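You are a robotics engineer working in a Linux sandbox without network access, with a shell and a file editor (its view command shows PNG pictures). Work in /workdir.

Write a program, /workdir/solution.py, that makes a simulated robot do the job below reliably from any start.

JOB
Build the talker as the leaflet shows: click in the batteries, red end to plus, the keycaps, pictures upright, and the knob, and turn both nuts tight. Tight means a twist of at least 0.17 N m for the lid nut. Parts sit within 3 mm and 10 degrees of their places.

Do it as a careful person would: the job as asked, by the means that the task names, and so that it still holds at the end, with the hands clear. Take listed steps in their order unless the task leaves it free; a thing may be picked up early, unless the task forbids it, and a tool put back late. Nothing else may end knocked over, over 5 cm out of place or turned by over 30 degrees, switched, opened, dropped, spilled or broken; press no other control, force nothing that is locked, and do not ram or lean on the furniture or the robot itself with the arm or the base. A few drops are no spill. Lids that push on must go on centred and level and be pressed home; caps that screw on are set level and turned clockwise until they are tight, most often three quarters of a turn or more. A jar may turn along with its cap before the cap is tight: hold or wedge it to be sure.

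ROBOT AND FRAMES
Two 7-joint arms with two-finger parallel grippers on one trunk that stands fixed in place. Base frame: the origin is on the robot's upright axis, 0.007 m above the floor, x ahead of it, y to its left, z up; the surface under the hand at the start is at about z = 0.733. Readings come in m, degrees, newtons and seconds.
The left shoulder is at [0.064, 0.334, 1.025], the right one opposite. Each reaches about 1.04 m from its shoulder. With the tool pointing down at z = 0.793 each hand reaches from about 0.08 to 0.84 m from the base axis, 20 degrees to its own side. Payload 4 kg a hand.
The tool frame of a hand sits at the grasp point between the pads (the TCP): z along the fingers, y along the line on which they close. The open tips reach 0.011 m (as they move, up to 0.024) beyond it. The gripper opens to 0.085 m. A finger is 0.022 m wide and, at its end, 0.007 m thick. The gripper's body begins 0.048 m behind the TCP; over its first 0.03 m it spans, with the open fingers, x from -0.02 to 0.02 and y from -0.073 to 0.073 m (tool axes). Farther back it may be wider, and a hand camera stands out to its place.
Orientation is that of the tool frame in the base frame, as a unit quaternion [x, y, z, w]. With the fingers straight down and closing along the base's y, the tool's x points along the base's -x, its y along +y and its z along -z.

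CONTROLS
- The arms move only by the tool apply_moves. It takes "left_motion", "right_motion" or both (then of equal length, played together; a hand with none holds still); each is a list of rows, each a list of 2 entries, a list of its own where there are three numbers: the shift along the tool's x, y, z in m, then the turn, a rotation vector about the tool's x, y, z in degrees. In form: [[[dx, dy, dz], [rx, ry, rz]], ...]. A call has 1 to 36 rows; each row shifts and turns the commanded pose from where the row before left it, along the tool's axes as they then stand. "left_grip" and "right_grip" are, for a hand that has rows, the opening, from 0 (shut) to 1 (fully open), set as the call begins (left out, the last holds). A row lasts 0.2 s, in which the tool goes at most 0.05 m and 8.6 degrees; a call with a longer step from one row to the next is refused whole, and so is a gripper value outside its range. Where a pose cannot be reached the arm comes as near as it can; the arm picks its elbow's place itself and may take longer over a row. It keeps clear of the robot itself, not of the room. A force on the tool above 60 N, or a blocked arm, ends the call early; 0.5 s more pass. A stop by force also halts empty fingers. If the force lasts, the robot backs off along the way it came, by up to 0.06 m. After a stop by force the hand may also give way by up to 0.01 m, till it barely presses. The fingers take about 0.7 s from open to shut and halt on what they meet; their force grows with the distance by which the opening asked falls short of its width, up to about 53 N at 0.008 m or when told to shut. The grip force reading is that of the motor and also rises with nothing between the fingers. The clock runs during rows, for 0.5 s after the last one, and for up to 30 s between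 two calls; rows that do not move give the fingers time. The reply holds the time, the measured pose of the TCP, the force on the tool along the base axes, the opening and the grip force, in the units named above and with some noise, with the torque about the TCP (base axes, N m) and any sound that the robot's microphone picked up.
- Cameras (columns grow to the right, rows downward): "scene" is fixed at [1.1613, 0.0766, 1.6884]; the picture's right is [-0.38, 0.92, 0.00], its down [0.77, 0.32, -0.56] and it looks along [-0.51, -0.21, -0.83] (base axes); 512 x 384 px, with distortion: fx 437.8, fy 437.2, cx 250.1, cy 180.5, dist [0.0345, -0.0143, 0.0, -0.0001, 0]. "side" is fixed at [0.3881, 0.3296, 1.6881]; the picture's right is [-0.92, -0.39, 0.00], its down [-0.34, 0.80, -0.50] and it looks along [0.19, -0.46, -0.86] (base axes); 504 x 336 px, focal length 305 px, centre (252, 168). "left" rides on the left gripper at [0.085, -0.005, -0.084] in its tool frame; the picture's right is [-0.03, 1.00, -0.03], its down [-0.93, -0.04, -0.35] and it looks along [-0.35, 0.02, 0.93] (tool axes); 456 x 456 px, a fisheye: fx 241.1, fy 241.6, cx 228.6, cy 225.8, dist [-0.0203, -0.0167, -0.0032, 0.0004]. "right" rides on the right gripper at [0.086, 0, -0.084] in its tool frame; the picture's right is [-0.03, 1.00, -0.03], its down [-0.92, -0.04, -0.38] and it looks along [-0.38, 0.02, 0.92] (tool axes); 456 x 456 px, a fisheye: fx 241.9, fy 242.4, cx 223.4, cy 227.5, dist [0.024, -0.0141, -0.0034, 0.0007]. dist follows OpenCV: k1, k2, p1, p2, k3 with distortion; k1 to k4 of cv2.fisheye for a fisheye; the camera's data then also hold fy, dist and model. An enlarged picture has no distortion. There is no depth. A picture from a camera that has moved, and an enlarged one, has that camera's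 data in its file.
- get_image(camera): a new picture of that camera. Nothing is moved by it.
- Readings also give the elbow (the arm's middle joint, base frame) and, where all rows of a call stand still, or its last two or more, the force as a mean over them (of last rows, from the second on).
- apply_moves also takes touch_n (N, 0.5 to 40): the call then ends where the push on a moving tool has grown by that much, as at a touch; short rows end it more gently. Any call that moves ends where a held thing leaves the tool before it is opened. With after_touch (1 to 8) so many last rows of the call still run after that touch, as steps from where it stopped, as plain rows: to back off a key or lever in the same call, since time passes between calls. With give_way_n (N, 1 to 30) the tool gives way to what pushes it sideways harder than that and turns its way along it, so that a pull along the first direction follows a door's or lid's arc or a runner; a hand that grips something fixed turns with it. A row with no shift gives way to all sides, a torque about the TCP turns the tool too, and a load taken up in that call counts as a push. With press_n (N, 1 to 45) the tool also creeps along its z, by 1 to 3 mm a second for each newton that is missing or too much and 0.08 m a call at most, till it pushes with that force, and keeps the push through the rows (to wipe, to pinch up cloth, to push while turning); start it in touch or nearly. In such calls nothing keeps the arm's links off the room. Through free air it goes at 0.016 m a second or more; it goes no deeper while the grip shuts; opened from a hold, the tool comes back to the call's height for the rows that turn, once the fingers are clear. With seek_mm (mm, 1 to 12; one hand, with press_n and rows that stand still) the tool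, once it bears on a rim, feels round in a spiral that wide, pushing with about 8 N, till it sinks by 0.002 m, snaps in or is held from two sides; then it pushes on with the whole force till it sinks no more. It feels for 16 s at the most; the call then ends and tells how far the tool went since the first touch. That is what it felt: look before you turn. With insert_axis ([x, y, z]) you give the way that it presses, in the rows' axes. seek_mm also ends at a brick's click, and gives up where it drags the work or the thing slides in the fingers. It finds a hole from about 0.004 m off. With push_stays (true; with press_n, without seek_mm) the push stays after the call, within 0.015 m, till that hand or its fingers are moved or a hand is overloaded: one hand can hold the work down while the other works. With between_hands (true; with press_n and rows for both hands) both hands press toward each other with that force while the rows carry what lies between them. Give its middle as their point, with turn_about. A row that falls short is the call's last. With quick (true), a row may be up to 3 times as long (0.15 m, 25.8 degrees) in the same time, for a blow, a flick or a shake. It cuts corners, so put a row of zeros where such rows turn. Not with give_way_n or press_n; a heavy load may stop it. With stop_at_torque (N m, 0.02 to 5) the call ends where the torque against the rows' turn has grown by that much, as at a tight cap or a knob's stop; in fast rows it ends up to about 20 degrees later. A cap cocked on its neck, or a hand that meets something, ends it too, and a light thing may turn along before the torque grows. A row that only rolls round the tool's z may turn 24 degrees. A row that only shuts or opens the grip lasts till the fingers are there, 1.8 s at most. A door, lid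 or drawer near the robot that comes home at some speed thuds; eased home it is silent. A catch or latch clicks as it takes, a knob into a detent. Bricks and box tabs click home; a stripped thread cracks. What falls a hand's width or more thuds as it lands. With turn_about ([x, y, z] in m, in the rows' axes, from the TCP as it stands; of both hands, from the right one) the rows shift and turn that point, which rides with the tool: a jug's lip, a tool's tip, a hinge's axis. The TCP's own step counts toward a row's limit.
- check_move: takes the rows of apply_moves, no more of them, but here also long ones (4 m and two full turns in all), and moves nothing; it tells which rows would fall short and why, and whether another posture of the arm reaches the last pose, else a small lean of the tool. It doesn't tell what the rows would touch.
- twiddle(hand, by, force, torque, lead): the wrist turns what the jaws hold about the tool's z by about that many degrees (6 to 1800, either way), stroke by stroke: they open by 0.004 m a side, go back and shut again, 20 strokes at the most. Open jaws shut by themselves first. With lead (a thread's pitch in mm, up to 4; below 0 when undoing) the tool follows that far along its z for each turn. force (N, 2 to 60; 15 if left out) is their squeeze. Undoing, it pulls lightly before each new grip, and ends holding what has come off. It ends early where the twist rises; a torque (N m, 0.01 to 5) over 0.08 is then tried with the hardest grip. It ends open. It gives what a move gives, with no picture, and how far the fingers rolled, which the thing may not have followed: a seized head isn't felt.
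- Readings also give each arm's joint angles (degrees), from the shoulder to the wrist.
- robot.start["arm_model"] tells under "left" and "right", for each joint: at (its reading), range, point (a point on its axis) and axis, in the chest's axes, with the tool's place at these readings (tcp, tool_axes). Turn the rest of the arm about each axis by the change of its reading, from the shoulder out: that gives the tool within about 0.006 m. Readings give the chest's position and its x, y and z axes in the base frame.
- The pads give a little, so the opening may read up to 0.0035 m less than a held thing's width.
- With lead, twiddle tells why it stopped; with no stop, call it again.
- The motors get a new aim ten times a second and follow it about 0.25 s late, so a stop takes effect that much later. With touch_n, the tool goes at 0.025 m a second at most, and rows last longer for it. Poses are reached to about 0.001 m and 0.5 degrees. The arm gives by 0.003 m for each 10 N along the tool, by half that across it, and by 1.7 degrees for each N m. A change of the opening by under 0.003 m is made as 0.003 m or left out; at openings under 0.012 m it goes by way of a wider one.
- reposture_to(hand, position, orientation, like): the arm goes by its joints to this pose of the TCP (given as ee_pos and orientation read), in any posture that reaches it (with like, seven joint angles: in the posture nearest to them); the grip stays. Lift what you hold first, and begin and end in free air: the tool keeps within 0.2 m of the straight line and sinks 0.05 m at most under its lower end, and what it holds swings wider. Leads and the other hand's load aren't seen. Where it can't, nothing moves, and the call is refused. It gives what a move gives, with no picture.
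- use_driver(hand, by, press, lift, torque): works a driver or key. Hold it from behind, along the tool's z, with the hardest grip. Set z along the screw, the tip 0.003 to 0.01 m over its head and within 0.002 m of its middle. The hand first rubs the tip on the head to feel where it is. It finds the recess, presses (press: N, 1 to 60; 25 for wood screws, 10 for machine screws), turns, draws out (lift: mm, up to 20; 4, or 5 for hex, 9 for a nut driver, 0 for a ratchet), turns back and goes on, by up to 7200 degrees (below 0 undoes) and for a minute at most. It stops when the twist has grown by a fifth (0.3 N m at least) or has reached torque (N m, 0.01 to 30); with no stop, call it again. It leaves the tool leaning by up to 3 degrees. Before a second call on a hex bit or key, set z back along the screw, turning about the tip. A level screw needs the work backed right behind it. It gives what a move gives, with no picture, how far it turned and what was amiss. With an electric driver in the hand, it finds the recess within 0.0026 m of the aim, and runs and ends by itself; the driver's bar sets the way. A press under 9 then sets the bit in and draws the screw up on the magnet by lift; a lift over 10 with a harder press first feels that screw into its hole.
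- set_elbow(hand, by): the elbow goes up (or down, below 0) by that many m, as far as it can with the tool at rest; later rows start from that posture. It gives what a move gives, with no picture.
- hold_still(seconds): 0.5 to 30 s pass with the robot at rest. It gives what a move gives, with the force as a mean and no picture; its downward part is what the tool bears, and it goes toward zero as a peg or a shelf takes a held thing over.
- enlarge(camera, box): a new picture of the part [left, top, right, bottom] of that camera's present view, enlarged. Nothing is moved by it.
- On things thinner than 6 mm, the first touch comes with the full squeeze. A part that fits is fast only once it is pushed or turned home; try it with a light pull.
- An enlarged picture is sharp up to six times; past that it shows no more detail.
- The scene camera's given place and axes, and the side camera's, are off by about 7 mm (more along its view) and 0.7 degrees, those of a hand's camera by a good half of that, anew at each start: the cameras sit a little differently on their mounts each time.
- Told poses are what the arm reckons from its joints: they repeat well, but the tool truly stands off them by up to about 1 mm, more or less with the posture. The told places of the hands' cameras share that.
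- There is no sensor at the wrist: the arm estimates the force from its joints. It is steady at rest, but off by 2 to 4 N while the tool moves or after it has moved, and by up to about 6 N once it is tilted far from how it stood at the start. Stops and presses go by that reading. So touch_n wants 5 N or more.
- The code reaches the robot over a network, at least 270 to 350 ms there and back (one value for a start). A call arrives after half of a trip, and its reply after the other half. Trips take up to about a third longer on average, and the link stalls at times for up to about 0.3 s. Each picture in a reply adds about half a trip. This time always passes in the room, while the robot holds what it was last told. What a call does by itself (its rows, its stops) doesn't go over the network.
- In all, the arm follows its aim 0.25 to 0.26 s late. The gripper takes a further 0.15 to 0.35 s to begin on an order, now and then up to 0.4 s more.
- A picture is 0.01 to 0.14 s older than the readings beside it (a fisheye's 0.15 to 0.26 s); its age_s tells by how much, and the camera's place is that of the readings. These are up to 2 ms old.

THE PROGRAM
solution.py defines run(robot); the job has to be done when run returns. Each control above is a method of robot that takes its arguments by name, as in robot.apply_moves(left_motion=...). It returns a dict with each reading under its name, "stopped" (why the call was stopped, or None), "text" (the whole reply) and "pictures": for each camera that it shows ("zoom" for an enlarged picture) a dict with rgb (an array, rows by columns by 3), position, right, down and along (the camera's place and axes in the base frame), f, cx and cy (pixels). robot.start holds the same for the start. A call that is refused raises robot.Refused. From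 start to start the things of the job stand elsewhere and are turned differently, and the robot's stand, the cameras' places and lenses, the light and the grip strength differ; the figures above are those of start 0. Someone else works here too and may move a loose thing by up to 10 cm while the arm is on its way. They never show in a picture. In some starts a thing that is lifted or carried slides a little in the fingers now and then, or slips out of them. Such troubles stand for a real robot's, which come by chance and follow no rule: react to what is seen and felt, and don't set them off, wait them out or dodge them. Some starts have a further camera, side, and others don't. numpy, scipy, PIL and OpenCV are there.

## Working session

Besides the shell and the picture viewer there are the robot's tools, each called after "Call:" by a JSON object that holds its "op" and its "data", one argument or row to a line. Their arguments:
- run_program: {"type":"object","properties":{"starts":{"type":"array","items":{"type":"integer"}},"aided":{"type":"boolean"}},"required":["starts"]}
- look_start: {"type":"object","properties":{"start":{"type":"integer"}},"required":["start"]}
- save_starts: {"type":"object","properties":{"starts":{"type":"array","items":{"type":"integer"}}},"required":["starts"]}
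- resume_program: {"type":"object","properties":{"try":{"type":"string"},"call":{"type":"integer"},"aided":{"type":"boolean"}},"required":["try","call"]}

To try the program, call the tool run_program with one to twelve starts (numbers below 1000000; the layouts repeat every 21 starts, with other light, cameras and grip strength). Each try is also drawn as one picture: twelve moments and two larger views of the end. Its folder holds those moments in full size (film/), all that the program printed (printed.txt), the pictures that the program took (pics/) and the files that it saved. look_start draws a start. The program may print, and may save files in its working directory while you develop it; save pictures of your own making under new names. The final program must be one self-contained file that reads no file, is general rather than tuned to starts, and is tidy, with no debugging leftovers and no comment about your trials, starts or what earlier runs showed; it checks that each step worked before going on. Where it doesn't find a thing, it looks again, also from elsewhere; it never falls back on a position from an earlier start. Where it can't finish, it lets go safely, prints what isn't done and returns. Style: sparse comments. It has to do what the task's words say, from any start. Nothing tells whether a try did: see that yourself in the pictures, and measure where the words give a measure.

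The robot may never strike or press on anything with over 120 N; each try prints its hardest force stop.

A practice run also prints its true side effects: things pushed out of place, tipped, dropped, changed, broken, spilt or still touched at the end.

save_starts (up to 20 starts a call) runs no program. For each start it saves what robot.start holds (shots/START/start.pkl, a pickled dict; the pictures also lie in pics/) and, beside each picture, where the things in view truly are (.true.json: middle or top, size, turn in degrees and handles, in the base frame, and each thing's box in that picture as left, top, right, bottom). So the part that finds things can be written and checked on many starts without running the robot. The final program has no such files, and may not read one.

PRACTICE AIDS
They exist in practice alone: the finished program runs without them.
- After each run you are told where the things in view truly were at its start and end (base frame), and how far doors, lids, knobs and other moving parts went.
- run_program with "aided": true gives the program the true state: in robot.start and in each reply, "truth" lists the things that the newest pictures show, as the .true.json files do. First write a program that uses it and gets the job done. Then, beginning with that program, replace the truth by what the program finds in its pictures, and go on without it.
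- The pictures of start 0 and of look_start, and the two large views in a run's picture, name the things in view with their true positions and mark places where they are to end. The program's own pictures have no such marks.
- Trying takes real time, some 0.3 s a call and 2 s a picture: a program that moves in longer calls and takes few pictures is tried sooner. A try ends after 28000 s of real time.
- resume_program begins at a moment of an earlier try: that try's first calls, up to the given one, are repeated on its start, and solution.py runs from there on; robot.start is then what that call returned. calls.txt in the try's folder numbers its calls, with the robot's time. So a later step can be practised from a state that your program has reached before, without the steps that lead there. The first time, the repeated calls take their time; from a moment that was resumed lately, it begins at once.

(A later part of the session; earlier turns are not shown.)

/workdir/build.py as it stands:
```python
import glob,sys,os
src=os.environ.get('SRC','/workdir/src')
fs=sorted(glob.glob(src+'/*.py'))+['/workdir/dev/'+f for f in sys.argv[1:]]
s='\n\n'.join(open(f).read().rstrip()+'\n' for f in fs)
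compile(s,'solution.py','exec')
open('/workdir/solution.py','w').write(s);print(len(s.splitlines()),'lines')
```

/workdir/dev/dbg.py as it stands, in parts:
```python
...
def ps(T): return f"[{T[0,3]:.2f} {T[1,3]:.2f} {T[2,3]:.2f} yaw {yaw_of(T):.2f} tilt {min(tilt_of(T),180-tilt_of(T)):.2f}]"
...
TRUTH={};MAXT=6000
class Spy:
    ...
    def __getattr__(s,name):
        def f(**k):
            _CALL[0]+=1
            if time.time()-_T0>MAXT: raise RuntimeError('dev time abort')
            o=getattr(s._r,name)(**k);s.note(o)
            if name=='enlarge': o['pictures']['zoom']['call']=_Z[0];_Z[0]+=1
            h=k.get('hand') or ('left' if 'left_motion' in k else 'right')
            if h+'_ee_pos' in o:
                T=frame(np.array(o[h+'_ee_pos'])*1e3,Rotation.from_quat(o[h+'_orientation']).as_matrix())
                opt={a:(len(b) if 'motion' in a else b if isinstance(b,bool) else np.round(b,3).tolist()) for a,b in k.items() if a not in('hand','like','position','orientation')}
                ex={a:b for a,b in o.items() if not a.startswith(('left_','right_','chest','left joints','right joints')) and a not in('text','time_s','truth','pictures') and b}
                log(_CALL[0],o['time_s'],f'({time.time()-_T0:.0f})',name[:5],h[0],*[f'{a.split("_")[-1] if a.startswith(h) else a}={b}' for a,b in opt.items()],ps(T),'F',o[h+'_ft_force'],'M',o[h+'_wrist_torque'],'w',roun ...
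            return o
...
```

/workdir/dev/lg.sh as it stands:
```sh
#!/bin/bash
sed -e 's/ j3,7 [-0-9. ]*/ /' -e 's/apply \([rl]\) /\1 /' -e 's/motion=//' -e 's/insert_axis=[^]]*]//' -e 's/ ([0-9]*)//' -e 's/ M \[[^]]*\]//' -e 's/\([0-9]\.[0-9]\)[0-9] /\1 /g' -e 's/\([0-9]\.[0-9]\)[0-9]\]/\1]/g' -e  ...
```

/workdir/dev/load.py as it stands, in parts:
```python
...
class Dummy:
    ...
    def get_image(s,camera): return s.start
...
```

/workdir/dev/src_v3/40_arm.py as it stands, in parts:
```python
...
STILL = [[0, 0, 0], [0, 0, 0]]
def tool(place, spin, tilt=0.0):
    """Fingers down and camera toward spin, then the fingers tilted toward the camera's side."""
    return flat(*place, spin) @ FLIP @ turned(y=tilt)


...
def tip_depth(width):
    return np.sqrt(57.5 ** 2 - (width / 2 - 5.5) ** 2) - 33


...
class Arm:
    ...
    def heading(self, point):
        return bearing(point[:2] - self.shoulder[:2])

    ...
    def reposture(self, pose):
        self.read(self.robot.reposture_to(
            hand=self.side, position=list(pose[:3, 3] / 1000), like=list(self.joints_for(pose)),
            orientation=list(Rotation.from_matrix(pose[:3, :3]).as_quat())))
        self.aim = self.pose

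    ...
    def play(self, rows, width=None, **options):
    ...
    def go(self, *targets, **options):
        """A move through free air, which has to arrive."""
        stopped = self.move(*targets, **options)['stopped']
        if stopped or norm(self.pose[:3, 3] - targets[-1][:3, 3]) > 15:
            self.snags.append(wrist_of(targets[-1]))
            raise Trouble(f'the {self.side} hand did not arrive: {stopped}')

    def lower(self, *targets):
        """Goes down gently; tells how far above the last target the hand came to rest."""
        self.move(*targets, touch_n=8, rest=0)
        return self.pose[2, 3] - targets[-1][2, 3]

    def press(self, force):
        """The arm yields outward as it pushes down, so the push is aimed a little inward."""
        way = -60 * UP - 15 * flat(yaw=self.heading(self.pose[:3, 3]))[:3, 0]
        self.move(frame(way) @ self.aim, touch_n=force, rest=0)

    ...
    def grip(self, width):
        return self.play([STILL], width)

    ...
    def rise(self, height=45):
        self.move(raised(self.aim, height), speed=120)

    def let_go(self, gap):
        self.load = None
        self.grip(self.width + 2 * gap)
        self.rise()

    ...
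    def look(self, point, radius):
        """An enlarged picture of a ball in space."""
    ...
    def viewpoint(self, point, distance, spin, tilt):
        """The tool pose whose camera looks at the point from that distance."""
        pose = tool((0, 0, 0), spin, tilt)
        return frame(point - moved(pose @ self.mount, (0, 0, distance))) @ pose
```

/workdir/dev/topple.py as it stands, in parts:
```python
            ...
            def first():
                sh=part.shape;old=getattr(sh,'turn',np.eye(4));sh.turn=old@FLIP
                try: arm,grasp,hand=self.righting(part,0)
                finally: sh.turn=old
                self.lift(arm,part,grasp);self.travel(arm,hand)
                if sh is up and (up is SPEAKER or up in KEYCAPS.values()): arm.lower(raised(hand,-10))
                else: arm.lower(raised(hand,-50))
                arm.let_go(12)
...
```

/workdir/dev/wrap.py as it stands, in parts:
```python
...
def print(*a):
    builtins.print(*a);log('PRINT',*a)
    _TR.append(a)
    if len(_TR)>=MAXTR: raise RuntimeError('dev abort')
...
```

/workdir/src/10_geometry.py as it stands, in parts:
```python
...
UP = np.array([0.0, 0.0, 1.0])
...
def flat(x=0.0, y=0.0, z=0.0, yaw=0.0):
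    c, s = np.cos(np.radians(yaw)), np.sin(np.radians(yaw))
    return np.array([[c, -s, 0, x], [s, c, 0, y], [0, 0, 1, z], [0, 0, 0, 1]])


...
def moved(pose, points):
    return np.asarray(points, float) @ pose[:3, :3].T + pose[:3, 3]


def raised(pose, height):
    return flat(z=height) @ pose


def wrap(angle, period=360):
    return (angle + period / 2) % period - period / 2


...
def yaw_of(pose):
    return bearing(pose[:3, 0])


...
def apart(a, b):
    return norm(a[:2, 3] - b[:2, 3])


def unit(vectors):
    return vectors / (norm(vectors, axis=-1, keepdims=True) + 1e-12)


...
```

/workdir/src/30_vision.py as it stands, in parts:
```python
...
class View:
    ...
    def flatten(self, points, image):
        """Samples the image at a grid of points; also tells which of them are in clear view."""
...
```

Call:
{"op": "resume_program", "data": {
  "try": "038_start7",
  "call": 396,
  "aided": true
}}

```text
start 7: the program ran to its end; ended at 1167 s after 108 calls; force stops 0; side effects: none; picture: runs/055_start7/film.png
truly, at the start (base frame, m): 
truly, at the end (base frame, m): 
[-3.7, -4.3, 20.1]
turn 1 [0.12, 0.03, 0.06, 0.13, 0.03, 0.08, -0.09, -0.01, -0.01, -0.03, 0.11, 0.12] 0.038
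turn 0 [-0.05, 0.05, 0.09, 0.04, -0.23, -0.09, -0.02, -0.1, -0.16, -0.16, -0.04, -0.13] -0.068
turn 1 [-0.1, -0.03, 0.17, -0.07, 0.04, -0.02, -0.12, -0.01, 0.05, 0.15, 0.15, 0.1] 0.037
turn 0 [0.07, -0.14, -0.21, -0.14, -0.07, 0.02, -0.06, -0.1, -0.12, -0.15, -0.12, -0.09] -0.107
push 23.3 0:-0.8 0.1:0.2 0.1:1.9 0.1:3.2 0.1:4.5 0.1:5.9 0.1:7.4 0.1:8.6 0.5:9.2 2.2:9.7 2.7:10.0 4.4:9.8 5.0:9.7
push 23.1 0:1.4 0.0:2.4 0.0:3.8 0.0:5.3 0.1:6.5 0.1:7.9 0.1:9.4 0.1:10.6 0.1:11.9 0.1:13.4 0.1:14.7 0.1:15.9 0.1:17.5
push 22.9 0:9.3 0.0:10.3 0.0:11.1 0.0:12.5 0.0:14.1 0.0:15.5 0.0:16.7 0.0:18.1 0.0:19.6 0.0:20.8 0.0:22.4 0.0:23.8 0.0:25.0
```

```bash
cd /workdir; dev/lg.sh 055 7 | sed -n '6,19p;62,66p;76,80p;90,95p' | cut -c1-110; cat > dev/x18.py <<'E'
def run(robot):
    robot=Spy(robot)
    arm=Arm(robot,'left')
    home=arm.pose.copy()
    def turn(tag):
        R=[arm.play([[[0,0,0],[0,0,1.5]]]*2) for _ in range(12)]
        M=[r['left_wrist_torque'][2] for r in R]
        print(tag,M,np.mean(M[1:]).round(3),'F',np.mean([r['left_ft_force'] for r in R],0).round(1),'w',arm.width,ps(arm.pose))
        arm.aim=arm.pose
    arm.go(raised(home,25))
    for w in (12,17,20):
        arm.go(raised(home,25),width=w,rest=3)
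        turn('air')
        arm.go(raised(home,25))
        arm.lower(raised(home,-2));z=arm.pose[2,3]
        r=arm.play([STILL]*12,press_n=42);print('w',w,'z',z-home[2,3],arm.pose[2,3]-home[2,3],r['left_ft_force'])
        turn('top')
        arm.play([[[0,0,-0.01],[0,0,0]]]*6);arm.aim=arm.pose
E
python3 build.py dbg.py x18.py
```

```text
8 1030.6 l 3 [710.4 236.8 801.3 y-98.1 t0.1] F [1.0 0.9 -0.3] w 23.6 22.6 
9 1032.1 l 3 [710.2 236.8 801.2 y-100.8 t0.3] F [2.2 0.4 0.5] w 23.6 22.6 
10 1033.6 l 3 [710.3 236.9 801.1 y-104.0 t0.1] F [3.1 0.5 -0.7] w 24.0 22.7 
11 1035.0 l 3 [710.2 236.7 801.0 y-106.9 t0.1] F [3.0 2.3 -1.3] w 24.0 23.1 
12 1036.4 l 3 [710.1 236.7 800.9 y-109.7 t0.2] F [1.3 0.9 1.0] w 24.0 23.0 
13 1037.8 l 3 [710.3 237.3 800.7 y-113.2 t0.2] F [1.8 0.6 0.7] w 24.0 23.5 
14 1039.2 l 3 [710.1 237.0 800.7 y-115.9 t0.2] F [2.2 0.2 -0.4] w 24.0 22.4 
15 1040.6 l 3 [709.9 236.8 800.8 y-119.0 t0.1] F [0.0 0.0 0.9] w 24.0 23.2 
16 1042.0 l 3 [709.8 236.8 800.7 y-121.8 t0.2] F [1.5 0.0 1.3] w 23.6 22.2 
17 1043.5 l 3 [710.0 237.4 800.8 y-125.0 t0.1] F [0.8 0.1 0.9] w 23.6 22.9 
18 1044.9 l 3 [709.6 237.3 800.7 y-128.0 t0.2] F [2.4 1.9 0.0] w 24.0 22.6 
19 1046.3 l 3 [709.6 237.1 800.6 y-130.8 t0.1] F [-1.8 2.7 2.2] w 24.0 22.7 
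20 1048.1 l 5 grip=0.376 [711.2 237.5 799.8 y-95.8 t0.3] F [1.1 0.7 1.6] w 31.6 0.1 
21 1049.1 l 1 grip=0.376 [711.0 237.6 799.8 y-96.0 t0.3] F [1.0 0.4 1.5] w 31.6 0.1 
64 1113.4 l 1 [711.6 237.6 802.7 y-95.4 t0.2] F [3.5 1.6 0.2] w 24.0 22.2 
65 1114.5 l 1 [711.6 237.5 802.7 y-95.4 t0.2] F [2.7 2.1 1.9] w 24.0 22.9 
66 1115.5 l 1 [711.6 237.5 802.7 y-95.4 t0.2] F [2.1 2.1 3.2] w 24.0 23.1 
67 1116.5 l 1 [711.6 237.5 802.7 y-95.4 t0.2] F [1.4 2.3 4.5] w 24.0 22.9 
68 1117.6 l 1 [711.6 237.5 802.7 y-95.5 t0.2] F [1.0 2.4 5.9] w 24.0 22.7 
78 1129.6 l 1 grip=0.0 [710.5 236.8 796.8 y-95.5 t0.4] F [2.5 0.8 1.4] w 24.0 22.6 
79 1130.6 l 1 [710.4 236.9 796.8 y-95.5 t0.4] F [2.8 1.0 2.4] w 24.0 22.3 
80 1131.7 l 1 [710.4 236.9 796.8 y-95.5 t0.4] F [2.1 1.1 3.8] w 24.0 22.9 
81 1132.7 l 1 [710.4 236.9 796.8 y-95.5 t0.4] F [1.5 1.3 5.3] w 24.0 22.6 
82 1133.8 l 1 [710.4 236.9 796.7 y-95.5 t0.4] F [0.9 1.2 6.5] w 24.0 22.8 
92 1146.3 l 1 grip=0.376 [711.2 236.8 795.6 y-95.6 t0.1] F [-1.9 1.4 7.0] w 32.0 0.0 
93 1148.4 l 1 grip=0.0 [711.4 236.8 796.3 y-95.4 t0.1] F [-4.2 0.7 9.3] w 24.0 22.6 
94 1149.4 l 1 [711.5 236.8 796.3 y-95.4 t0.1] F [-4.7 1.1 10.3] w 24.0 22.6 
95 1150.5 l 1 [711.5 236.8 796.3 y-95.4 t0.0] F [-3.0 0.3 11.1] w 24.0 22.6 
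96 1151.6 l 1 [711.5 236.8 796.3 y-95.5 t0.0] F [-3.7 0.3 12.5] w 24.0 22.7 
97 1152.7 l 1 [711.5 236.8 796.3 y-95.5 t0.0] F [-4.1 0.6 14.1] w 24.0 22.7 
1824 lines
```

Call:
{"op": "resume_program", "data": {
  "try": "038_start7",
  "call": 396,
  "aided": true
}}

```text
start 7: the program ran to its end; ended at 1152 s after 89 calls; force stops 0; side effects: none; picture: runs/056_start7/film.png
truly, at the start (base frame, m): 
truly, at the end (base frame, m): 
air [-0.1, -0.14, -0.16, -0.03, 0.06, 0.02, 0.05, -0.01, -0.09, -0.1, -0.06, -0.05] -0.046 F [-0.   0.3 -1. ] w 12.1 [710.40 237.40 824.90 yaw -131.23 tilt 0.11]
w 12 z 8.399999999999977 8.100000000000023 [-6.1, 2.4, 38.4]
top [-0.04, 0.0, -0.05, -0.2, -0.08, -0.11, -0.15, -0.29, -0.05, 0.03, 0.03, 0.03] -0.076 F [-2.9  0.5 16.8] w 12.1 [717.40 233.90 808.70 yaw -131.33 tilt 0.73]
air [0.0, -0.1, -0.08, -0.18, -0.17, -0.08, 0.12, -0.1, 0.01, -0.11, -0.06, -0.19] -0.085 F [-0.4  0.8 -0.8] w 16.8 [710.90 237.10 824.70 yaw -131.23 tilt 0.26]
w 17 z 8.699999999999932 8.0 [-11.7, 1.6, 43.0]
top [-0.12, -0.04, -0.15, -0.04, 0.03, -0.08, -0.07, -0.05, -0.11, 0.02, 0.02, 0.07] -0.036 F [-1.4  0.6  8.9] w 16.299999999999997 [717.20 234.10 808.80 yaw -130.71 tilt 1.04]
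air [0.01, -0.01, 0.03, -0.02, -0.1, -0.06, -0.15, -0.11, -0.04, -0.16, -0.02, -0.05] -0.063 F [ 0.4  0.3 -0.6] w 19.599999999999998 [711.00 237.30 825.00 yaw -131.59 tilt 0.73]
w 20 z 8.399999999999977 -3.5 [-5.1, 4.5, 42.5]
top [-0.01, 0.15, 0.03, 0.12, 0.06, 0.06, 0.32, 0.31, 0.29, 0.31, 0.39, 0.45] 0.226 F [-8.8  0.2 42.6] w 24.8 [713.50 232.30 796.80 yaw -131.07 tilt 0.26]
```

```bash
cd /workdir; cat > dev/x19.py <<'E'
def run(robot):
    robot=Spy(robot)
    nuts=sum([v for k,v in TRUTH.items() if 'nut' in k],[])
    if not nuts: print('no truth');return
    arms=[Arm(robot,'right'),Arm(robot,'left')]
    _,arm,p=min(((abs(norm(np.array(n['centre'][:2])*1e3-a.shoulder[:2])-450),a,np.array(n['centre'])*1e3) for a in arms for n in nuts),key=lambda t:t[0])
    o=arms[arm is arms[0]];o.reposture(o.parked)
    hand=tool(p+(0,0,tip_depth(24)),arm.heading(p))
    arm.reposture(raised(hand,150));arm.go(raised(hand,25),width=34);arm.lower(hand)
    r=arm.grip(0);z=arm.pose[2,3];F=[r[arm.side+'_ft_force'][2]];Z=[0]
    for _ in range(20):
        r=arm.play([[[-0.0004,0,0.0015],[0,0,0]]]);F.append(r[arm.side+'_ft_force'][2]);Z.append(round(float(z-arm.pose[2,3]),1))
        if Z[-1]>2 or F[-1]>45: break
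    arm.play([[[0,0,-0.01],[0,0,0]]]*6,34)
    print(f'w {arm.width:.0f} g',r[arm.side+'_finger_force'],'F0',F[0],'F',F[-3:],'Z',Z[-3:],'mu',round((F[-1]-F[0])/2/r[arm.side+'_finger_force'],2),'T',round((F[-1]-F[0])*.012,2))
E
python3 build.py dbg.py x19.py
```

```text
1821 lines
```

Call:
{"op": "run_program", "data": {
  "starts": [4,6,9,10,18,14],
  "aided": true
}}

```text
start 4: the program ran to its end; ended at 40 s after 21 calls; force stops 0; side effects: none; picture: runs/057_start4/film.png
truly, at the start (base frame, m): talker case middle [0.722, -0.085, 0.767], turned -84.0 degrees; speaker middle [0.57, 0.204, 0.756], turned 50.0 degrees; switch board middle [0.877, -0.355, 0.755], turned 61.0 degrees; talker lid middle [0.765, 0.241, 0.765], turned -106.0 degrees; battery middle [0.562, -0.031, 0.753], turned -90.0 degrees; battery middle [0.856, -0.213, 0.753], turned 120.0 degrees; more keycap middle [0.707, -0.26, 0.754], turned -177.0 degrees; drink keycap middle [0.773, -0.233, 0.754], turned 155.0 degrees; eat keycap middle [0.801, 0.433, 0.754], turned 25.0 degrees; yes keycap middle [0.703, -0.346, 0.754], turned -38.0 degrees; no keycap middle [0.588, -0.37, 0.754], turned -16.0 degrees; help keycap middle [0.742, -0.439, 0.754], turned 107.0 degrees; lid nut middle [0.596, 0.111, 0.752], turned -8.0 degrees; lid nut middle [0.727, -0.54, 0.752], turned -105.0 degrees; volume knob middle [0.554, 0.292, 0.754], turned -71.0 degrees; battery rest middle [0.605, -0.273, 0.75], turned -80.0 degrees
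truly, at the end (base frame, m): talker case middle [0.722, -0.085, 0.767], turned -84.0 degrees; speaker middle [0.57, 0.204, 0.756], turned 50.0 degrees; switch board middle [0.877, -0.355, 0.755], turned 61.0 degrees; talker lid middle [0.765, 0.241, 0.765], turned -106.0 degrees; battery middle [0.562, -0.031, 0.753], turned -90.0 degrees; battery middle [0.856, -0.213, 0.753], turned 120.0 degrees; more keycap middle [0.707, -0.26, 0.754], turned -177.0 degrees; drink keycap middle [0.773, -0.233, 0.754], turned 155.0 degrees; eat keycap middle [0.801, 0.433, 0.754], turned 25.0 degrees; yes keycap middle [0.703, -0.346, 0.754], turned -38.0 degrees; no keycap middle [0.588, -0.37, 0.754], turned -16.0 degrees; help keycap middle [0.742, -0.439, 0.754], turned 107.0 degrees; lid nut middle [0.593, 0.113, 0.752], turned -7.0 degrees; lid nut middle [0.727, -0.54, 0.752], turned -105.0 degrees; volume knob middle [0.554, 0.292, 0.754], turned -71.0 degrees; battery rest middle [0.605, -0.273, 0.75], turned -80.0 degrees
w 34 g 21.7 F0 1.1 F [23.7, 24.9, 24.3] Z [0.1, 1.8, 2.4] mu 0.53 T 0.28

start 6: the program ran to its end; ended at 34 s after 16 calls; force stops 0; side effects: none; picture: runs/057_start6/film.png
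truly, at the start (base frame, m): talker case middle [0.679, -0.132, 0.76], turned -93.0 degrees; speaker middle [0.848, -0.114, 0.749], turned -20.0 degrees; switch board middle [0.635, -0.443, 0.748], turned -90.0 degrees; talker lid middle [0.814, 0.109, 0.757], turned 155.0 degrees; battery middle [0.451, -0.374, 0.745], turned 172.0 degrees; battery middle [0.537, -0.025, 0.745], turned 10.0 degrees; more keycap middle [0.783, -0.305, 0.746], turned -2.0 degrees; drink keycap middle [0.503, -0.574, 0.746], turned 138.0 degrees; eat keycap middle [0.582, 0.068, 0.746], turned -148.0 degrees; yes keycap middle [0.712, 0.343, 0.746], turned -50.0 degrees; no keycap middle [0.639, -0.576, 0.746], turned 142.0 degrees; help keycap middle [0.597, 0.242, 0.746], turned 76.0 degrees; lid nut middle [0.777, -0.422, 0.744], turned 25.0 degrees; lid nut middle [0.455, -0.297, 0.744], turned -155.0 degrees; volume knob middle [0.515, -0.385, 0.747], turned 175.0 degrees; battery rest middle [0.529, -0.261, 0.742], turned -60.0 degrees
truly, at the end (base frame, m): talker case middle [0.679, -0.132, 0.76], turned -93.0 degrees; speaker middle [0.848, -0.114, 0.749], turned -20.0 degrees; switch board middle [0.635, -0.443, 0.748], turned -90.0 degrees; talker lid middle [0.814, 0.109, 0.757], turned 155.0 degrees; battery middle [0.451, -0.374, 0.745], turned 172.0 degrees; battery middle [0.537, -0.025, 0.745], turned 10.0 degrees; more keycap middle [0.783, -0.305, 0.746], turned -2.0 degrees; drink keycap middle [0.503, -0.574, 0.746], turned 138.0 degrees; eat keycap middle [0.582, 0.068, 0.746], turned -148.0 degrees; yes keycap middle [0.712, 0.343, 0.746], turned -50.0 degrees; no keycap middle [0.639, -0.576, 0.746], turned 142.0 degrees; help keycap middle [0.597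, 0.242, 0.746], turned 76.0 degrees; lid nut middle [0.777, -0.422, 0.744], turned 25.0 degrees; lid nut middle [0.453, -0.297, 0.744], turned -155.0 degrees; volume knob middle [0.515, -0.385, 0.747], turned 175.0 degrees; battery rest middle [0.529, -0.261, 0.742], turned -60.0 degrees
w 34 g 25.9 F0 2.3 F [19.9, 20.0, 19.8] Z [0.3, 1.7, 3.3] mu 0.34 T 0.21

start 9: the program ran to its end; ended at 31 s after 14 calls; force stops 0; side effects: none; picture: runs/057_start9/film.png
truly, at the start (base frame, m): talker case middle [0.698, 0.161, 0.768], turned -94.0 degrees; speaker middle [0.526, 0.577, 0.757], turned 114.0 degrees; switch board middle [0.881, -0.101, 0.756], turned -80.0 degrees; talker lid middle [0.644, 0.411, 0.766], turned -179.0 degrees; battery middle [0.566, 0.036, 0.754], turned -33.0 degrees; battery middle [0.711, -0.114, 0.754], turned 176.0 degrees; more keycap middle [0.592, -0.141, 0.755], turned -2.0 degrees; drink keycap middle [0.478, 0.506, 0.755], turned -78.0 degrees; eat keycap middle [0.676, 0.006, 0.755], turned -67.0 degrees; yes keycap middle [0.706, -0.295, 0.755], turned 97.0 degrees; no keycap middle [0.597, 0.604, 0.755], turned -133.0 degrees; help keycap middle [0.524, 0.205, 0.755], turned 108.0 degrees; lid nut middle [0.633, -0.235, 0.753], turned 141.0 degrees; lid nut middle [0.51, 0.32, 0.753], turned 139.0 degrees; volume knob middle [0.774, -0.065, 0.755], turned -158.0 degrees; battery rest middle [0.613, -0.043, 0.751], turned -77.0 degrees
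truly, at the end (base frame, m): talker case middle [0.698, 0.161, 0.768], turned -94.0 degrees; speaker middle [0.526, 0.577, 0.757], turned 114.0 degrees; switch board middle [0.881, -0.101, 0.756], turned -80.0 degrees; talker lid middle [0.644, 0.411, 0.766], turned -179.0 degrees; battery middle [0.566, 0.036, 0.754], turned -33.0 degrees; battery middle [0.711, -0.114, 0.754], turned 176.0 degrees; more keycap middle [0.592, -0.141, 0.755], turned -2.0 degrees; drink keycap middle [0.478, 0.506, 0.755], turned -78.0 degrees; eat keycap middle [0.676, 0.006, 0.755], turned -67.0 degrees; yes keycap middle [0.706, -0.295, 0.755], turned 97.0 degrees; no keycap middle [0.597, 0.604, 0.755], turned -133.0 degrees; help keycap middle [0.524, 0.205, 0.755], turned 108.0 degrees; lid nut middle [0.633, -0.235, 0.753], turned 141.0 degrees; lid nut middle [0.506, 0.32, 0.753], turned 137.0 degrees; volume knob middle [0.774, -0.065, 0.755], turned -158.0 degrees; battery rest middle [0.613, -0.043, 0.751], turned -77.0 degrees
w 34 g 26.7 F0 1.7 F [12.2, 13.0, 13.1] Z [0.1, 1.1, 2.7] mu 0.21 T 0.14

start 10: the program ran to its end; ended at 39 s after 23 calls; force stops 0; side effects: none; picture: runs/057_start10/film.png
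truly, at the start (base frame, m): talker case middle [0.724, 0.096, 0.769], turned -77.0 degrees; speaker middle [0.764, -0.145, 0.758], turned -119.0 degrees; switch board middle [0.771, -0.319, 0.757], turned -95.0 degrees; talker lid middle [0.765, 0.442, 0.767], turned 8.0 degrees; battery middle [0.55, 0.123, 0.755], turned -117.0 degrees; battery middle [0.658, -0.185, 0.755], turned 162.0 degrees; more keycap middle [0.471, 0.527, 0.756], turned 44.0 degrees; drink keycap middle [0.867, -0.077, 0.756], turned -52.0 degrees; eat keycap middle [0.583, -0.204, 0.756], turned 66.0 degrees; yes keycap middle [0.6, -0.336, 0.756], turned 14.0 degrees; no keycap middle [0.53, 0.339, 0.756], turned 49.0 degrees; help keycap middle [0.596, 0.26, 0.756], turned -111.0 degrees; lid nut middle [0.54, -0.155, 0.754], turned 117.0 degrees; lid nut middle [0.509, -0.048, 0.754], turned -122.0 degrees; volume knob middle [0.573, 0.001, 0.756], turned -110.0 degrees; battery rest middle [0.598, -0.078, 0.751], turned -87.0 degrees
truly, at the end (base frame, m): talker case middle [0.724, 0.096, 0.769], turned -77.0 degrees; speaker middle [0.764, -0.145, 0.758], turned -119.0 degrees; switch board middle [0.771, -0.319, 0.757], turned -95.0 degrees; talker lid middle [0.765, 0.442, 0.767], turned 8.0 degrees; battery middle [0.55, 0.123, 0.755], turned -117.0 degrees; battery middle [0.658, -0.185, 0.755], turned 162.0 degrees; more keycap middle [0.471, 0.527, 0.756], turned 44.0 degrees; drink keycap middle [0.867, -0.077, 0.756], turned -52.0 degrees; eat keycap middle [0.583, -0.206, 0.756], turned 66.0 degrees; yes keycap middle [0.6, -0.336, 0.756], turned 14.0 degrees; no keycap middle [0.53, 0.339, 0.756], turned 49.0 degrees; help keycap middle [0.596, 0.26, 0.756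], turned -111.0 degrees; lid nut middle [0.539, -0.156, 0.754], turned 116.0 degrees; lid nut middle [0.509, -0.048, 0.754], turned -122.0 degrees; volume knob middle [0.573, 0.001, 0.756], turned -110.0 degrees; battery rest middle [0.598, -0.078, 0.751], turned -87.0 degrees
w 34 g 29.1 F0 1.2 F [33.9, 34.5, 35.3] Z [0.2, 1.8, 2.8] mu 0.59 T 0.41

start 18: the program ran to its end; ended at 29 s after 10 calls; force stops 0; side effects: none; picture: runs/057_start18/film.png
truly, at the start (base frame, m): talker case middle [0.715, -0.212, 0.759], turned -117.0 degrees; speaker middle [0.8, -0.415, 0.748], turned -101.0 degrees; switch board middle [0.804, -0.561, 0.747], turned -48.0 degrees; talker lid middle [0.752, 0.037, 0.756], turned -31.0 degrees; battery middle [0.575, -0.125, 0.744], turned 6.0 degrees; battery middle [0.522, -0.465, 0.744], turned 47.0 degrees; more keycap middle [0.552, 0.042, 0.745], turned 87.0 degrees; drink keycap middle [0.628, -0.621, 0.745], turned 14.0 degrees; eat keycap middle [0.526, -0.045, 0.745], turned -101.0 degrees; yes keycap middle [0.721, 0.208, 0.745], turned 1.0 degrees; no keycap middle [0.516, -0.248, 0.745], turned 5.0 degrees; help keycap middle [0.729, -0.389, 0.745], turned -156.0 degrees; lid nut middle [0.57, 0.116, 0.743], turned -149.0 degrees; lid nut middle [0.468, -0.558, 0.743], turned -153.0 degrees; volume knob middle [0.597, -0.475, 0.746], turned -39.0 degrees; battery rest middle [0.57, -0.378, 0.741], turned -62.0 degrees
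truly, at the end (base frame, m): talker case middle [0.715, -0.212, 0.759], turned -117.0 degrees; speaker middle [0.8, -0.415, 0.748], turned -101.0 degrees; switch board middle [0.804, -0.561, 0.747], turned -48.0 degrees; talker lid middle [0.752, 0.037, 0.756], turned -31.0 degrees; battery middle [0.575, -0.125, 0.744], turned 6.0 degrees; battery middle [0.522, -0.465, 0.744], turned 47.0 degrees; more keycap middle [0.552, 0.042, 0.745], turned 87.0 degrees; drink keycap middle [0.628, -0.621, 0.745], turned 14.0 degrees; eat keycap middle [0.526, -0.045, 0.745], turned -101.0 degrees; yes keycap middle [0.721, 0.208, 0.745], turned 1.0 degrees; no keycap middle [0.516, -0.248, 0.745], turned 5.0 degrees; help keycap middle [0.729, -0.389, 0.745], turned -156.0 degrees; lid nut middle [0.57, 0.116, 0.743], turned -149.0 degrees; lid nut middle [0.468, -0.621, 0.743], turned -146.0 degrees; volume knob middle [0.597, -0.475, 0.746], turned -39.0 degrees; battery rest middle [0.57, -0.378, 0.741], turned -62.0 degrees
w 34 g 24.7 F0 0.5 F [0.5, 0.8, 0.5] Z [0, 1.3, 3.3] mu 0.0 T 0.0

start 14: the program ran to its end; ended at 42 s after 24 calls; force stops 0; side effects: none; picture: runs/057_start14/film.png
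truly, at the start (base frame, m): talker case middle [0.702, -0.175, 0.756], turned -98.0 degrees; speaker middle [0.562, -0.565, 0.745], turned 107.0 degrees; switch board middle [0.837, -0.492, 0.745], turned -174.0 degrees; talker lid middle [0.719, 0.149, 0.754], turned 170.0 degrees; battery middle [0.459, -0.565, 0.742], turned 145.0 degrees; battery middle [0.529, -0.098, 0.742], turned 23.0 degrees; more keycap middle [0.71, -0.001, 0.743], turned 89.0 degrees; drink keycap middle [0.524, -0.437, 0.743], turned 65.0 degrees; eat keycap middle [0.71, 0.357, 0.743], turned 9.0 degrees; yes keycap middle [0.511, -0.209, 0.743], turned -12.0 degrees; no keycap middle [0.584, -0.028, 0.743], turned 124.0 degrees; help keycap middle [0.711, -0.369, 0.743], turned -13.0 degrees; lid nut middle [0.81, -0.293, 0.741], turned -153.0 degrees; lid nut middle [0.467, -0.507, 0.741], turned 77.0 degrees; volume knob middle [0.6, -0.449, 0.744], turned -39.0 degrees; battery rest middle [0.508, -0.319, 0.739], turned -109.0 degrees
truly, at the end (base frame, m): talker case middle [0.702, -0.175, 0.756], turned -98.0 degrees; speaker middle [0.562, -0.565, 0.745], turned 107.0 degrees; switch board middle [0.837, -0.492, 0.745], turned -174.0 degrees; talker lid middle [0.719, 0.149, 0.754], turned 170.0 degrees; battery middle [0.459, -0.565, 0.742], turned 145.0 degrees; battery middle [0.529, -0.098, 0.742], turned 23.0 degrees; more keycap middle [0.71, -0.001, 0.743], turned 89.0 degrees; drink keycap middle [0.524, -0.437, 0.743], turned 65.0 degrees; eat keycap middle [0.71, 0.357, 0.743], turned 9.0 degrees; yes keycap middle [0.511, -0.209, 0.743], turned -12.0 degrees; no keycap middle [0.584, -0.028, 0.743], turned 124.0 degrees; help keycap middle [0.711, -0.369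, 0.743], turned -13.0 degrees; lid nut middle [0.81, -0.293, 0.741], turned -153.0 degrees; lid nut middle [0.467, -0.507, 0.741], turned 77.0 degrees; volume knob middle [0.6, -0.449, 0.744], turned -39.0 degrees; battery rest middle [0.508, -0.319, 0.739], turned -109.0 degrees
w 34 g 36.1 F0 2.2 F [43.3, 44.7, 48.1] Z [0.3, 0.3, 0.3] mu 0.64 T 0.55
```

```bash
cd /workdir; cat > dev/x20.py <<'E'
def run(robot):
    robot=Spy(robot)
    arm=Arm(robot,'left');other=Arm(robot,'right')
    arm.rise(60)
    arm.go(tool((560,60,900),0),width=24)
    p=arm.pose[:3,3]+(0,0,10)
    other.reposture(other.viewpoint(p,200,60,70))
    arm.go(tool((560,60,900),60))
    v=other.look(p,50);cv2.imwrite('side1.png',v.rgb[...,::-1])
    y,z=np.meshgrid(np.arange(-50,50,.125),np.arange(-50,30,.125))
    im,_=v.flatten(moved(arm.pose,np.dstack([0*y-7,y,z])),v.rgb)
    im=(255*(im/255)**.5).astype(np.uint8);im[::80,::4]=(255,0,0);im[::4,::80]=(255,0,0)
    cv2.imwrite('side2.png',im[...,::-1])
E
python3 build.py dbg.py x20.py
```

```text
1819 lines
```

Call:
{"op": "resume_program", "data": {
  "try": "038_start7",
  "call": 396,
  "aided": true
}}

```text
start 7: the program ran to its end; ended at 1037 s after 7 calls; force stops 0; side effects: none; picture: runs/058_start7/film.png
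truly, at the start (base frame, m): 
truly, at the end (base frame, m):
```

View /workdir/runs/058_start7/side2.png

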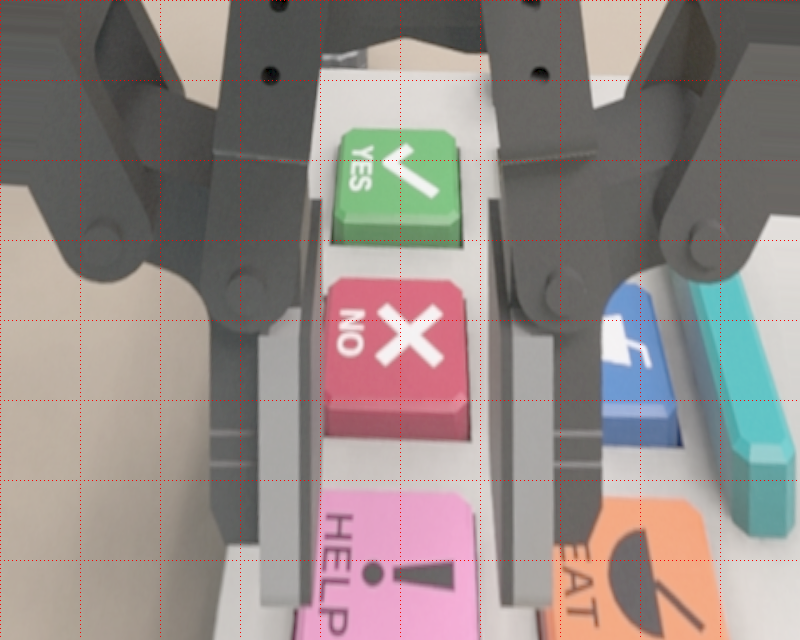

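```bash
cd /workdir; cat > dev/x21.py <<'E'
def run(robot):
    robot=Spy(robot)
    arm=Arm(robot,'left')
    home=arm.pose.copy();nut=home[:3,3].copy()
    def turn(tag,pivot):
        M=[];F=[]
        for _ in range(12):
            r=arm.play([[[0,0,0],[0,0,1.5]]]*2,turn_about=pivot)
            f=np.array(r['left_ft_force']);F.append(f)
            M.append(round(float(r['left_wrist_torque'][2]+np.cross((arm.pose[:3,3]-nut)/1e3,f)[2]),2))
        print(tag,M,np.mean(M[2:]).round(3),'F',np.mean(F,0).round(1),'w',arm.width,ps(arm.pose),'r',apart(arm.pose,home).round(1))
        arm.aim=arm.pose
    arm.go(raised(home,30))
    hand=tool(nut,-105)@flat(y=19.5)
    for k in range(2):
        arm.go(raised(hand,25),width=0,rest=3)
        turn('air',[0,-.0195,0])
        arm.go(raised(hand,25))
        arm.lower(raised(hand,-6));z=arm.pose[2,3]
        arm.press(28);print('z',z-home[2,3],arm.pose[2,3]-home[2,3])
        r=arm.play([STILL]*8,press_n=35,insert_axis=list(arm.pose[:3,:3].T@unit(np.array([-13,5,-60.]))));print(r['left_ft_force'],ps(arm.pose))
        turn('ledge',[0,-.0195,0])
        arm.play([[[0,0,-0.01],[0,0,0]]]*6);arm.aim=arm.pose
E
python3 build.py dbg.py x21.py
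```

```text
1829 lines
```

Call:
{"op": "resume_program", "data": {
  "try": "038_start7",
  "call": 396,
  "aided": true
}}

```text
start 7: the program ran to its end; ended at 1105 s after 62 calls; force stops 0; side effects: none; picture: runs/059_start7/film.png
truly, at the start (base frame, m): 
truly, at the end (base frame, m): 
air [-0.16, -0.24, -0.14, -0.03, -0.0, -0.01, -0.03, 0.02, -0.09, -0.1, 0.01, 0.0] -0.037 F [ 0.2 -0.1 -1.2] w 0.0 [697.80 252.40 824.50 yaw -140.85 tilt 0.34] r 20.2
z 2.3999999999999773 2.2999999999999545
[-7.4, -0.8, 37.1] [691.40 242.00 802.20 yaw -104.95 tilt 1.95]
ledge [0.04, 0.12, 0.08, 0.13, 0.25, 0.13, 0.18, 0.09, 0.08, 0.17, 0.16, 0.21] 0.148 F [-7.8 -1.8 38.5] w 0.0 [696.40 248.30 802.20 yaw -140.83 tilt 2.11] r 18.3
air [-0.01, -0.17, -0.04, -0.11, -0.19, -0.24, -0.18, 0.1, 0.04, -0.18, -0.1, 0.05] -0.085 F [-0.7  0.3 -0.6] w 0.0 [698.70 252.40 824.90 yaw -141.10 tilt 0.16] r 19.6
z 7.899999999999977 2.2000000000000455
[-10.7, 3.1, 38.1] [689.40 242.30 802.10 yaw -105.11 tilt 1.94]
ledge [0.12, 0.16, 0.18, 0.18, 0.06, 0.25, 0.36, 0.23, 0.35, 0.38, 0.22, 0.27] 0.248 F [-11.7  -1.5  40. ] w 0.0 [693.80 249.20 802.20 yaw -140.72 tilt 1.97] r 20.9
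```

```bash
cd /workdir; python3 - <<'E'
import cv2,glob,numpy as np
fs=sorted(glob.glob('runs/059_start7/film/*'))
ims=[cv2.imread(f) for f in fs];print(ims[0].shape)
h,w=ims[0].shape[:2]
c=[cv2.resize(i[int(.28*h):int(.62*h),int(.42*w):int(.64*w)],None,fx=3,fy=3,interpolation=cv2.INTER_CUBIC) for i in (ims[0],ims[4],ims[6],ims[9],ims[11])]
cv2.imwrite('/tmp/m.png',np.hstack(c))
E
dev/lg.sh 040 9 | grep -n -B4 -A3 "stop_at_torque" | cut -c1-170 | head -24; ls runs/040_start9/state_* | tail -4
```

```text
(400, 640, 3)
429-342 875.0 twidd l by=10 lead=1.0 torque=0.0 [689.1 257.1 806.7 y-75.4 t0.1] F [1.2 -0.4 -0.5] w 36.0 0.1 {'stopped': 'the twist at the wrist rose to the torque asked 
430- fit92 other q=0.8 [696.2 162.5 746.5 y-93.0 t0.0] d [-0.0 -0.0 -0.4 -0. 0. 0.1]
431-344 877.6 l 1 grip=0.376 [689.7 257.1 806.8 y-68.2 t0.2] F [1.7 0.4 -1.0] w 32.0 0.0 
432-345 879.0 l 1 grip=0.0 [689.2 256.8 807.1 y-68.2 t0.2] F [-0.4 -0.1 -0.7] w 24.0 26.5 
433:346 884.7 l press_n=11.925 stop_at_torque=0.4 14 [689.6 254.7 803.5 y-90.0 t0.2] F [-5.2 -0.4 12.5] w 24.0 26.8 
434-347 886.5 l 1 grip=0.376 [689.6 254.7 803.6 y-90.1 t0.1] F [0.6 1.1 0.1] w 31.6 0.2 
435-348 887.9 l 3 [689.7 256.7 840.0 y-90.1 t0.1] F [0.5 -1.3 -0.7] w 31.6 0.1 
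436- fit93 other q=0.8 [696.3 162.4 746.6 y-93.2 t0.0] d [ 0.0 -0.0 -0.3 0. -0. -0.0]
--
441-353 906.1 twidd l by=10 lead=1.0 torque=0.0 [689.6 256.6 806.8 y-69.3 t0.1] F [2.3 -1.6 0.8] w 35.6 0.2 {'stopped': 'the twist at the wrist rose to the torque asked f
442- fit95 other q=0.8 [696.2 162.8 746.1 y-93.0 t0.0] d [-0.4 -0.0 -0.7 -0. 0. 0.1 ]
443-355 908.7 l 1 grip=0.376 [689.5 257.2 806.7 y-68.4 t0.1] F [1.8 -1.4 0.3] w 31.6 0.1 
444-356 910.1 l 1 grip=0.0 [689.2 257.1 806.7 y-68.2 t0.1] F [0.6 -1.6 0.8] w 23.6 27.0 
445:357 913.8 l press_n=12.1 stop_at_torque=0.4 14 [689.3 254.7 803.4 y-89.9 t0.1] F [-4.2 -1.9 12.1] w 24.0 26.9 
446-358 915.6 l 1 grip=0.376 [689.4 254.7 803.4 y-89.9 t0.1] F [1.4 -0.2 -0.4] w 31.6 0.0 
447-359 917.0 l 3 [689.6 257.3 838.4 y-90.0 t0.1] F [1.5 -0.7 0.8] w 31.6 0.0 
448- fit96 other q=0.8 [696.0 162.1 746.6 y-93.2 t0.0] d [ 0.2 -0.2 -0.2 0. -0. -0.0]
--
557-463 1238.6 twidd l by=10 lead=1.0 torque=0.0 [677.9 68.3 806.0 y-74.1 t0.1] F [1.5 -1.8 -0.3] w 35.6 0.0 {'stopped': 'the twist at the wrist rose to the torque asked 
558- fit132 other q=0.8 [695.4 161.0 746.7 y-93.3 t0.0] d [ 0.5 0.2 -0.1 0. 0. -0.2 ]
559-465 1241.0 l 1 grip=0.376 [677.9 68.1 806.5 y-67.9 t0.1] F [-0.3 -0.8 -1.3] w 31.6 0.1 
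560-466 1242.6 l 1 grip=0.0 [678.1 68.0 806.8 y-67.9 t0.1] F [0.1 -0.9 -1.1] w 24.0 27.0 
561:467 1246.7 l press_n=12.1 stop_at_torque=0.4 14 [677.8 65.3 803.5 y-89.8 t0.2] F [-1.1 -2.2 10.9] w 23.6 27.0 
562-468 1248.7 l 1 grip=0.372 [677.8 65.3 803.4 y-89.8 t0.2] F [0.9 -0.9 0.2] w 32.0 0.1 
runs/040_start9/state_0215.pkl
runs/040_start9/state_0226.pkl
runs/040_start9/state_0363.pkl
runs/040_start9/state_0484.pkl
```

View /tmp/m.png

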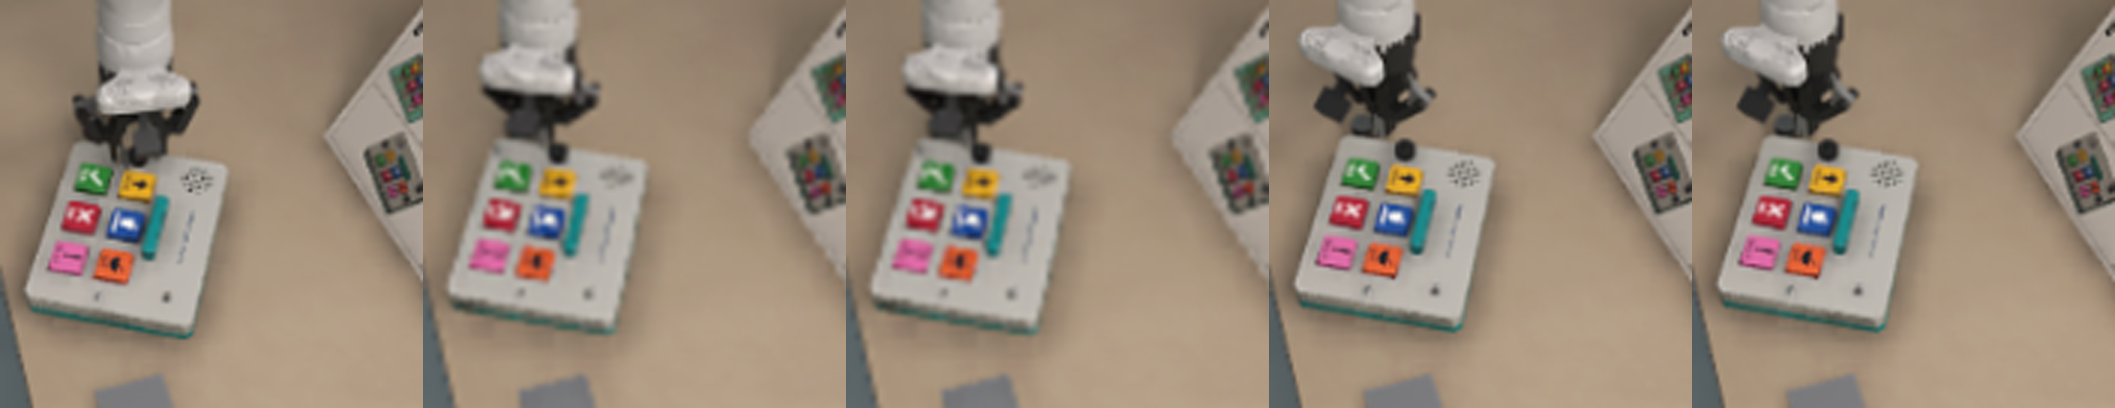

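```bash
cd /workdir; cat > dev/x22.py <<'E'
def run(robot):
    robot=Spy(robot)
    side=min(('left','right'),key=lambda s:robot.start[s+'_ee_pos'][2])
    arm=Arm(robot,side)
    home=arm.pose.copy();nut=home[:3,3].copy();first=[]
    def tr():
        TRUTH.clear()
        for cam in (side,'scene'):
            if not any('nut' in k for k in TRUTH) or 'talker lid' not in TRUTH: robot.get_image(camera=cam)
        n=min(sum([v for k,v in TRUTH.items() if 'nut' in k],[]),key=lambda t:norm(np.array(t['centre'][:2])*1e3-home[:2,3]))
        c=TRUTH['talker lid'][0]
        first.append(np.array(n['centre'])*1e3)
        nut[:2]=home[:2,3]+(first[-1]-first[0])[:2]
        return f"nut-lid {wrap(n['yaw']-c['yaw']):.1f} lid {c['yaw']} at {first[-1]}"
    print(tr())
    arm.grip(0);arm.play([STILL]*3+[[[0,0,0],[0,0,2]]]*15,press_n=10);arm.let_go(4);print('pinch',tr())
    for F in (10,15,20,25,30,35,40,45,45):
        hand=tool(nut,yaw_of(home)-7)@flat(y=19.5)
        arm.go(raised(hand,25),width=0,rest=3)
        arm.lower(raised(hand,-3));z=arm.pose[2,3]
        if F>15: arm.press(F-8)
        p=arm.pose.copy()
        way=unit(-60*UP-8*flat(yaw=arm.heading(nut))[:3,0])
        r=arm.play([STILL]*3+[[[0,0,0],[0,0,2]]]*18,press_n=F,insert_axis=list(arm.pose[:3,:3].T@way),turn_about=[0,-.0195,0])
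        f=np.array(r[side+'_ft_force']);m=r[side+'_wrist_torque'][2]+np.cross((arm.pose[:3,3]-nut)/1e3,f)[2]
        o=f'F {F} z {z-home[2,3]:.1f} {arm.pose[2,3]-home[2,3]:.1f} nut in tool {moved(inv(p),nut)[:2]} {moved(inv(arm.pose),nut)[:2]} f {f} m {m:.2f}'
        arm.play([[[0,0,-0.01],[0,0,0]]]*6);arm.aim=arm.pose
        print(o,tr())
E
python3 build.py dbg.py x22.py
```

```text
1834 lines
```

Call:
{"op": "resume_program", "data": {
  "try": "040_start9",
  "call": 344,
  "aided": true
}}

```text
start 9: the program ran to its end; ended at 1011 s after 59 calls; force stops 0; side effects: none; picture: runs/060_start9/film.png
truly, at the start (base frame, m): talker case middle [0.698, 0.161, 0.768], turned -94.0 degrees; speaker middle [0.526, 0.577, 0.757], turned 114.0 degrees; switch board middle [0.881, -0.101, 0.756], turned -80.0 degrees; talker lid middle [0.644, 0.411, 0.766], turned -179.0 degrees; battery middle [0.566, 0.036, 0.754], turned -33.0 degrees; battery middle [0.711, -0.114, 0.754], turned 176.0 degrees; more keycap middle [0.592, -0.141, 0.755], turned -2.0 degrees; drink keycap middle [0.478, 0.506, 0.755], turned -78.0 degrees; eat keycap middle [0.676, 0.006, 0.755], turned -67.0 degrees; yes keycap middle [0.706, -0.295, 0.755], turned 97.0 degrees; no keycap middle [0.597, 0.604, 0.755], turned -133.0 degrees; help keycap middle [0.524, 0.205, 0.755], turned 108.0 degrees; lid nut middle [0.633, -0.235, 0.753], turned 141.0 degrees; lid nut middle [0.51, 0.32, 0.753], turned 139.0 degrees; volume knob middle [0.774, -0.065, 0.755], turned -158.0 degrees; battery rest middle [0.613, -0.043, 0.751], turned -77.0 degrees
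truly, at the end (base frame, m): talker case middle [0.698, 0.163, 0.768], turned -95.0 degrees; speaker middle [0.762, 0.237, 0.763], turned 17.0 degrees; switch board middle [0.668, 0.165, 0.768], turned -95.0 degrees; talker lid middle [0.698, 0.162, 0.779], turned -94.0 degrees; battery middle [0.758, 0.185, 0.764], turned -94.0 degrees; battery middle [0.753, 0.129, 0.764], turned -94.0 degrees; more keycap middle [0.697, 0.217, 0.779], turned -95.0 degrees; drink keycap middle [0.693, 0.163, 0.779], turned -95.0 degrees; eat keycap middle [0.689, 0.109, 0.779], turned -94.0 degrees; yes keycap middle [0.647, 0.221, 0.779], turned -95.0 degrees; no keycap middle [0.643, 0.167, 0.779], turned -95.0 degrees; help keycap middle [0.639, 0.113, 0.779], turned -94.0 degrees; lid nut middle [0.693, 0.257, 0.786], turned 58.0 degrees; lid nut middle [0.51, 0.32, 0.753], turned 139.0 degrees; volume knob middle [0.774, -0.065, 0.755], turned -158.0 degrees; leaflet middle [0.99, 0.253, 0.879], turned -71.0 degrees
nut-lid 166.0 lid -93.0 at [689. 256. 786.]
pinch nut-lid 153.0 lid -93.0 at [689. 256. 786.]
F 10 z 2.8 2.8 nut in tool [  0.11 -19.94] [ -4.44 -17.79] f [-1.1 -4.6  8.7] m -0.00 nut-lid 153.0 lid -93.0 at [689. 257. 786.]
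F 15 z 3.0 2.7 nut in tool [  0.53 -19.63] [ -5.35 -17.31] f [-1.6 -5.4 14.7] m 0.25 nut-lid 153.0 lid -93.0 at [689. 257. 786.]
F 20 z 2.8 2.7 nut in tool [ -0.27 -19.68] [ -5.94 -17.09] f [-4.3 -6.4 21.2] m 0.17 nut-lid 153.0 lid -93.0 at [690. 257. 786.]
F 25 z 2.9 2.8 nut in tool [ -0.35 -19.83] [ -7.11 -17.56] f [-8.1 -5.  25.7] m 0.29 nut-lid 154.0 lid -94.0 at [690. 257. 786.]
F 30 z 2.9 2.5 nut in tool [ -0.18 -19.47] [ -6.78 -17.25] f [-4.4 -5.  29.6] m 0.35 nut-lid 154.0 lid -94.0 at [690. 257. 786.]
F 35 z 3.1 2.7 nut in tool [ -0.25 -18.93] [ -6.89 -16.87] f [-7.1 -6.4 35.8] m 0.16 nut-lid 153.0 lid -94.0 at [691. 257. 786.]
F 40 z 2.7 2.5 nut in tool [  0.54 -19.57] [ -7.   -17.25] f [-10.5  -5.7  43.8] m 0.42 nut-lid 153.0 lid -94.0 at [691. 257. 786.]
F 45 z 2.9 2.2 nut in tool [ -0.27 -19.32] [ -7.2  -17.08] f [-14.   -6.2  47.9] m 0.38 nut-lid 152.0 lid -94.0 at [692. 257. 786.]
F 45 z 2.7 2.3 nut in tool [  0.49 -19.81] [ -6.63 -17.47] f [-13.1  -6.   46.7] m 0.44 nut-lid 152.0 lid -94.0 at [693. 257. 786.]
```

```bash
cd /workdir; ls runs/040_start11/pics | tail -6; ls runs/060_start9/pics | tail -4; tail -5 runs/040_start11/calls.txt | cut -c1-250; cat runs/060_start9/pics/$(ls runs/060_start9/pics | grep json | tail -1) | cut -c1-600
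```

```text
514_zoom.json
514_zoom.png
519_zoom.json
519_zoom.png
520_zoom.json
520_zoom.png
444_left.json
444_left.png
451_left.json
451_left.png
472 1312.5 s apply_moves
473 1314.3 s apply_moves
474 1315.7 s apply_moves
475 1317.1 s apply_moves
476 1321.8 s apply_moves
{"position": [0.6349, 0.1937, 0.9122], "right": [-0.9057, 0.4214, -0.047], "down": [0.3375, 0.7836, 0.5217], "along": [0.2566, 0.4566, -0.8518], "f": 247.0, "cx": 227.4, "cy": 217.4, "fy": 247.5, "dist": [-0.0178, -0.0111, -0.002, 0.001], "model": "fisheye", "age_s": 0.198}
```

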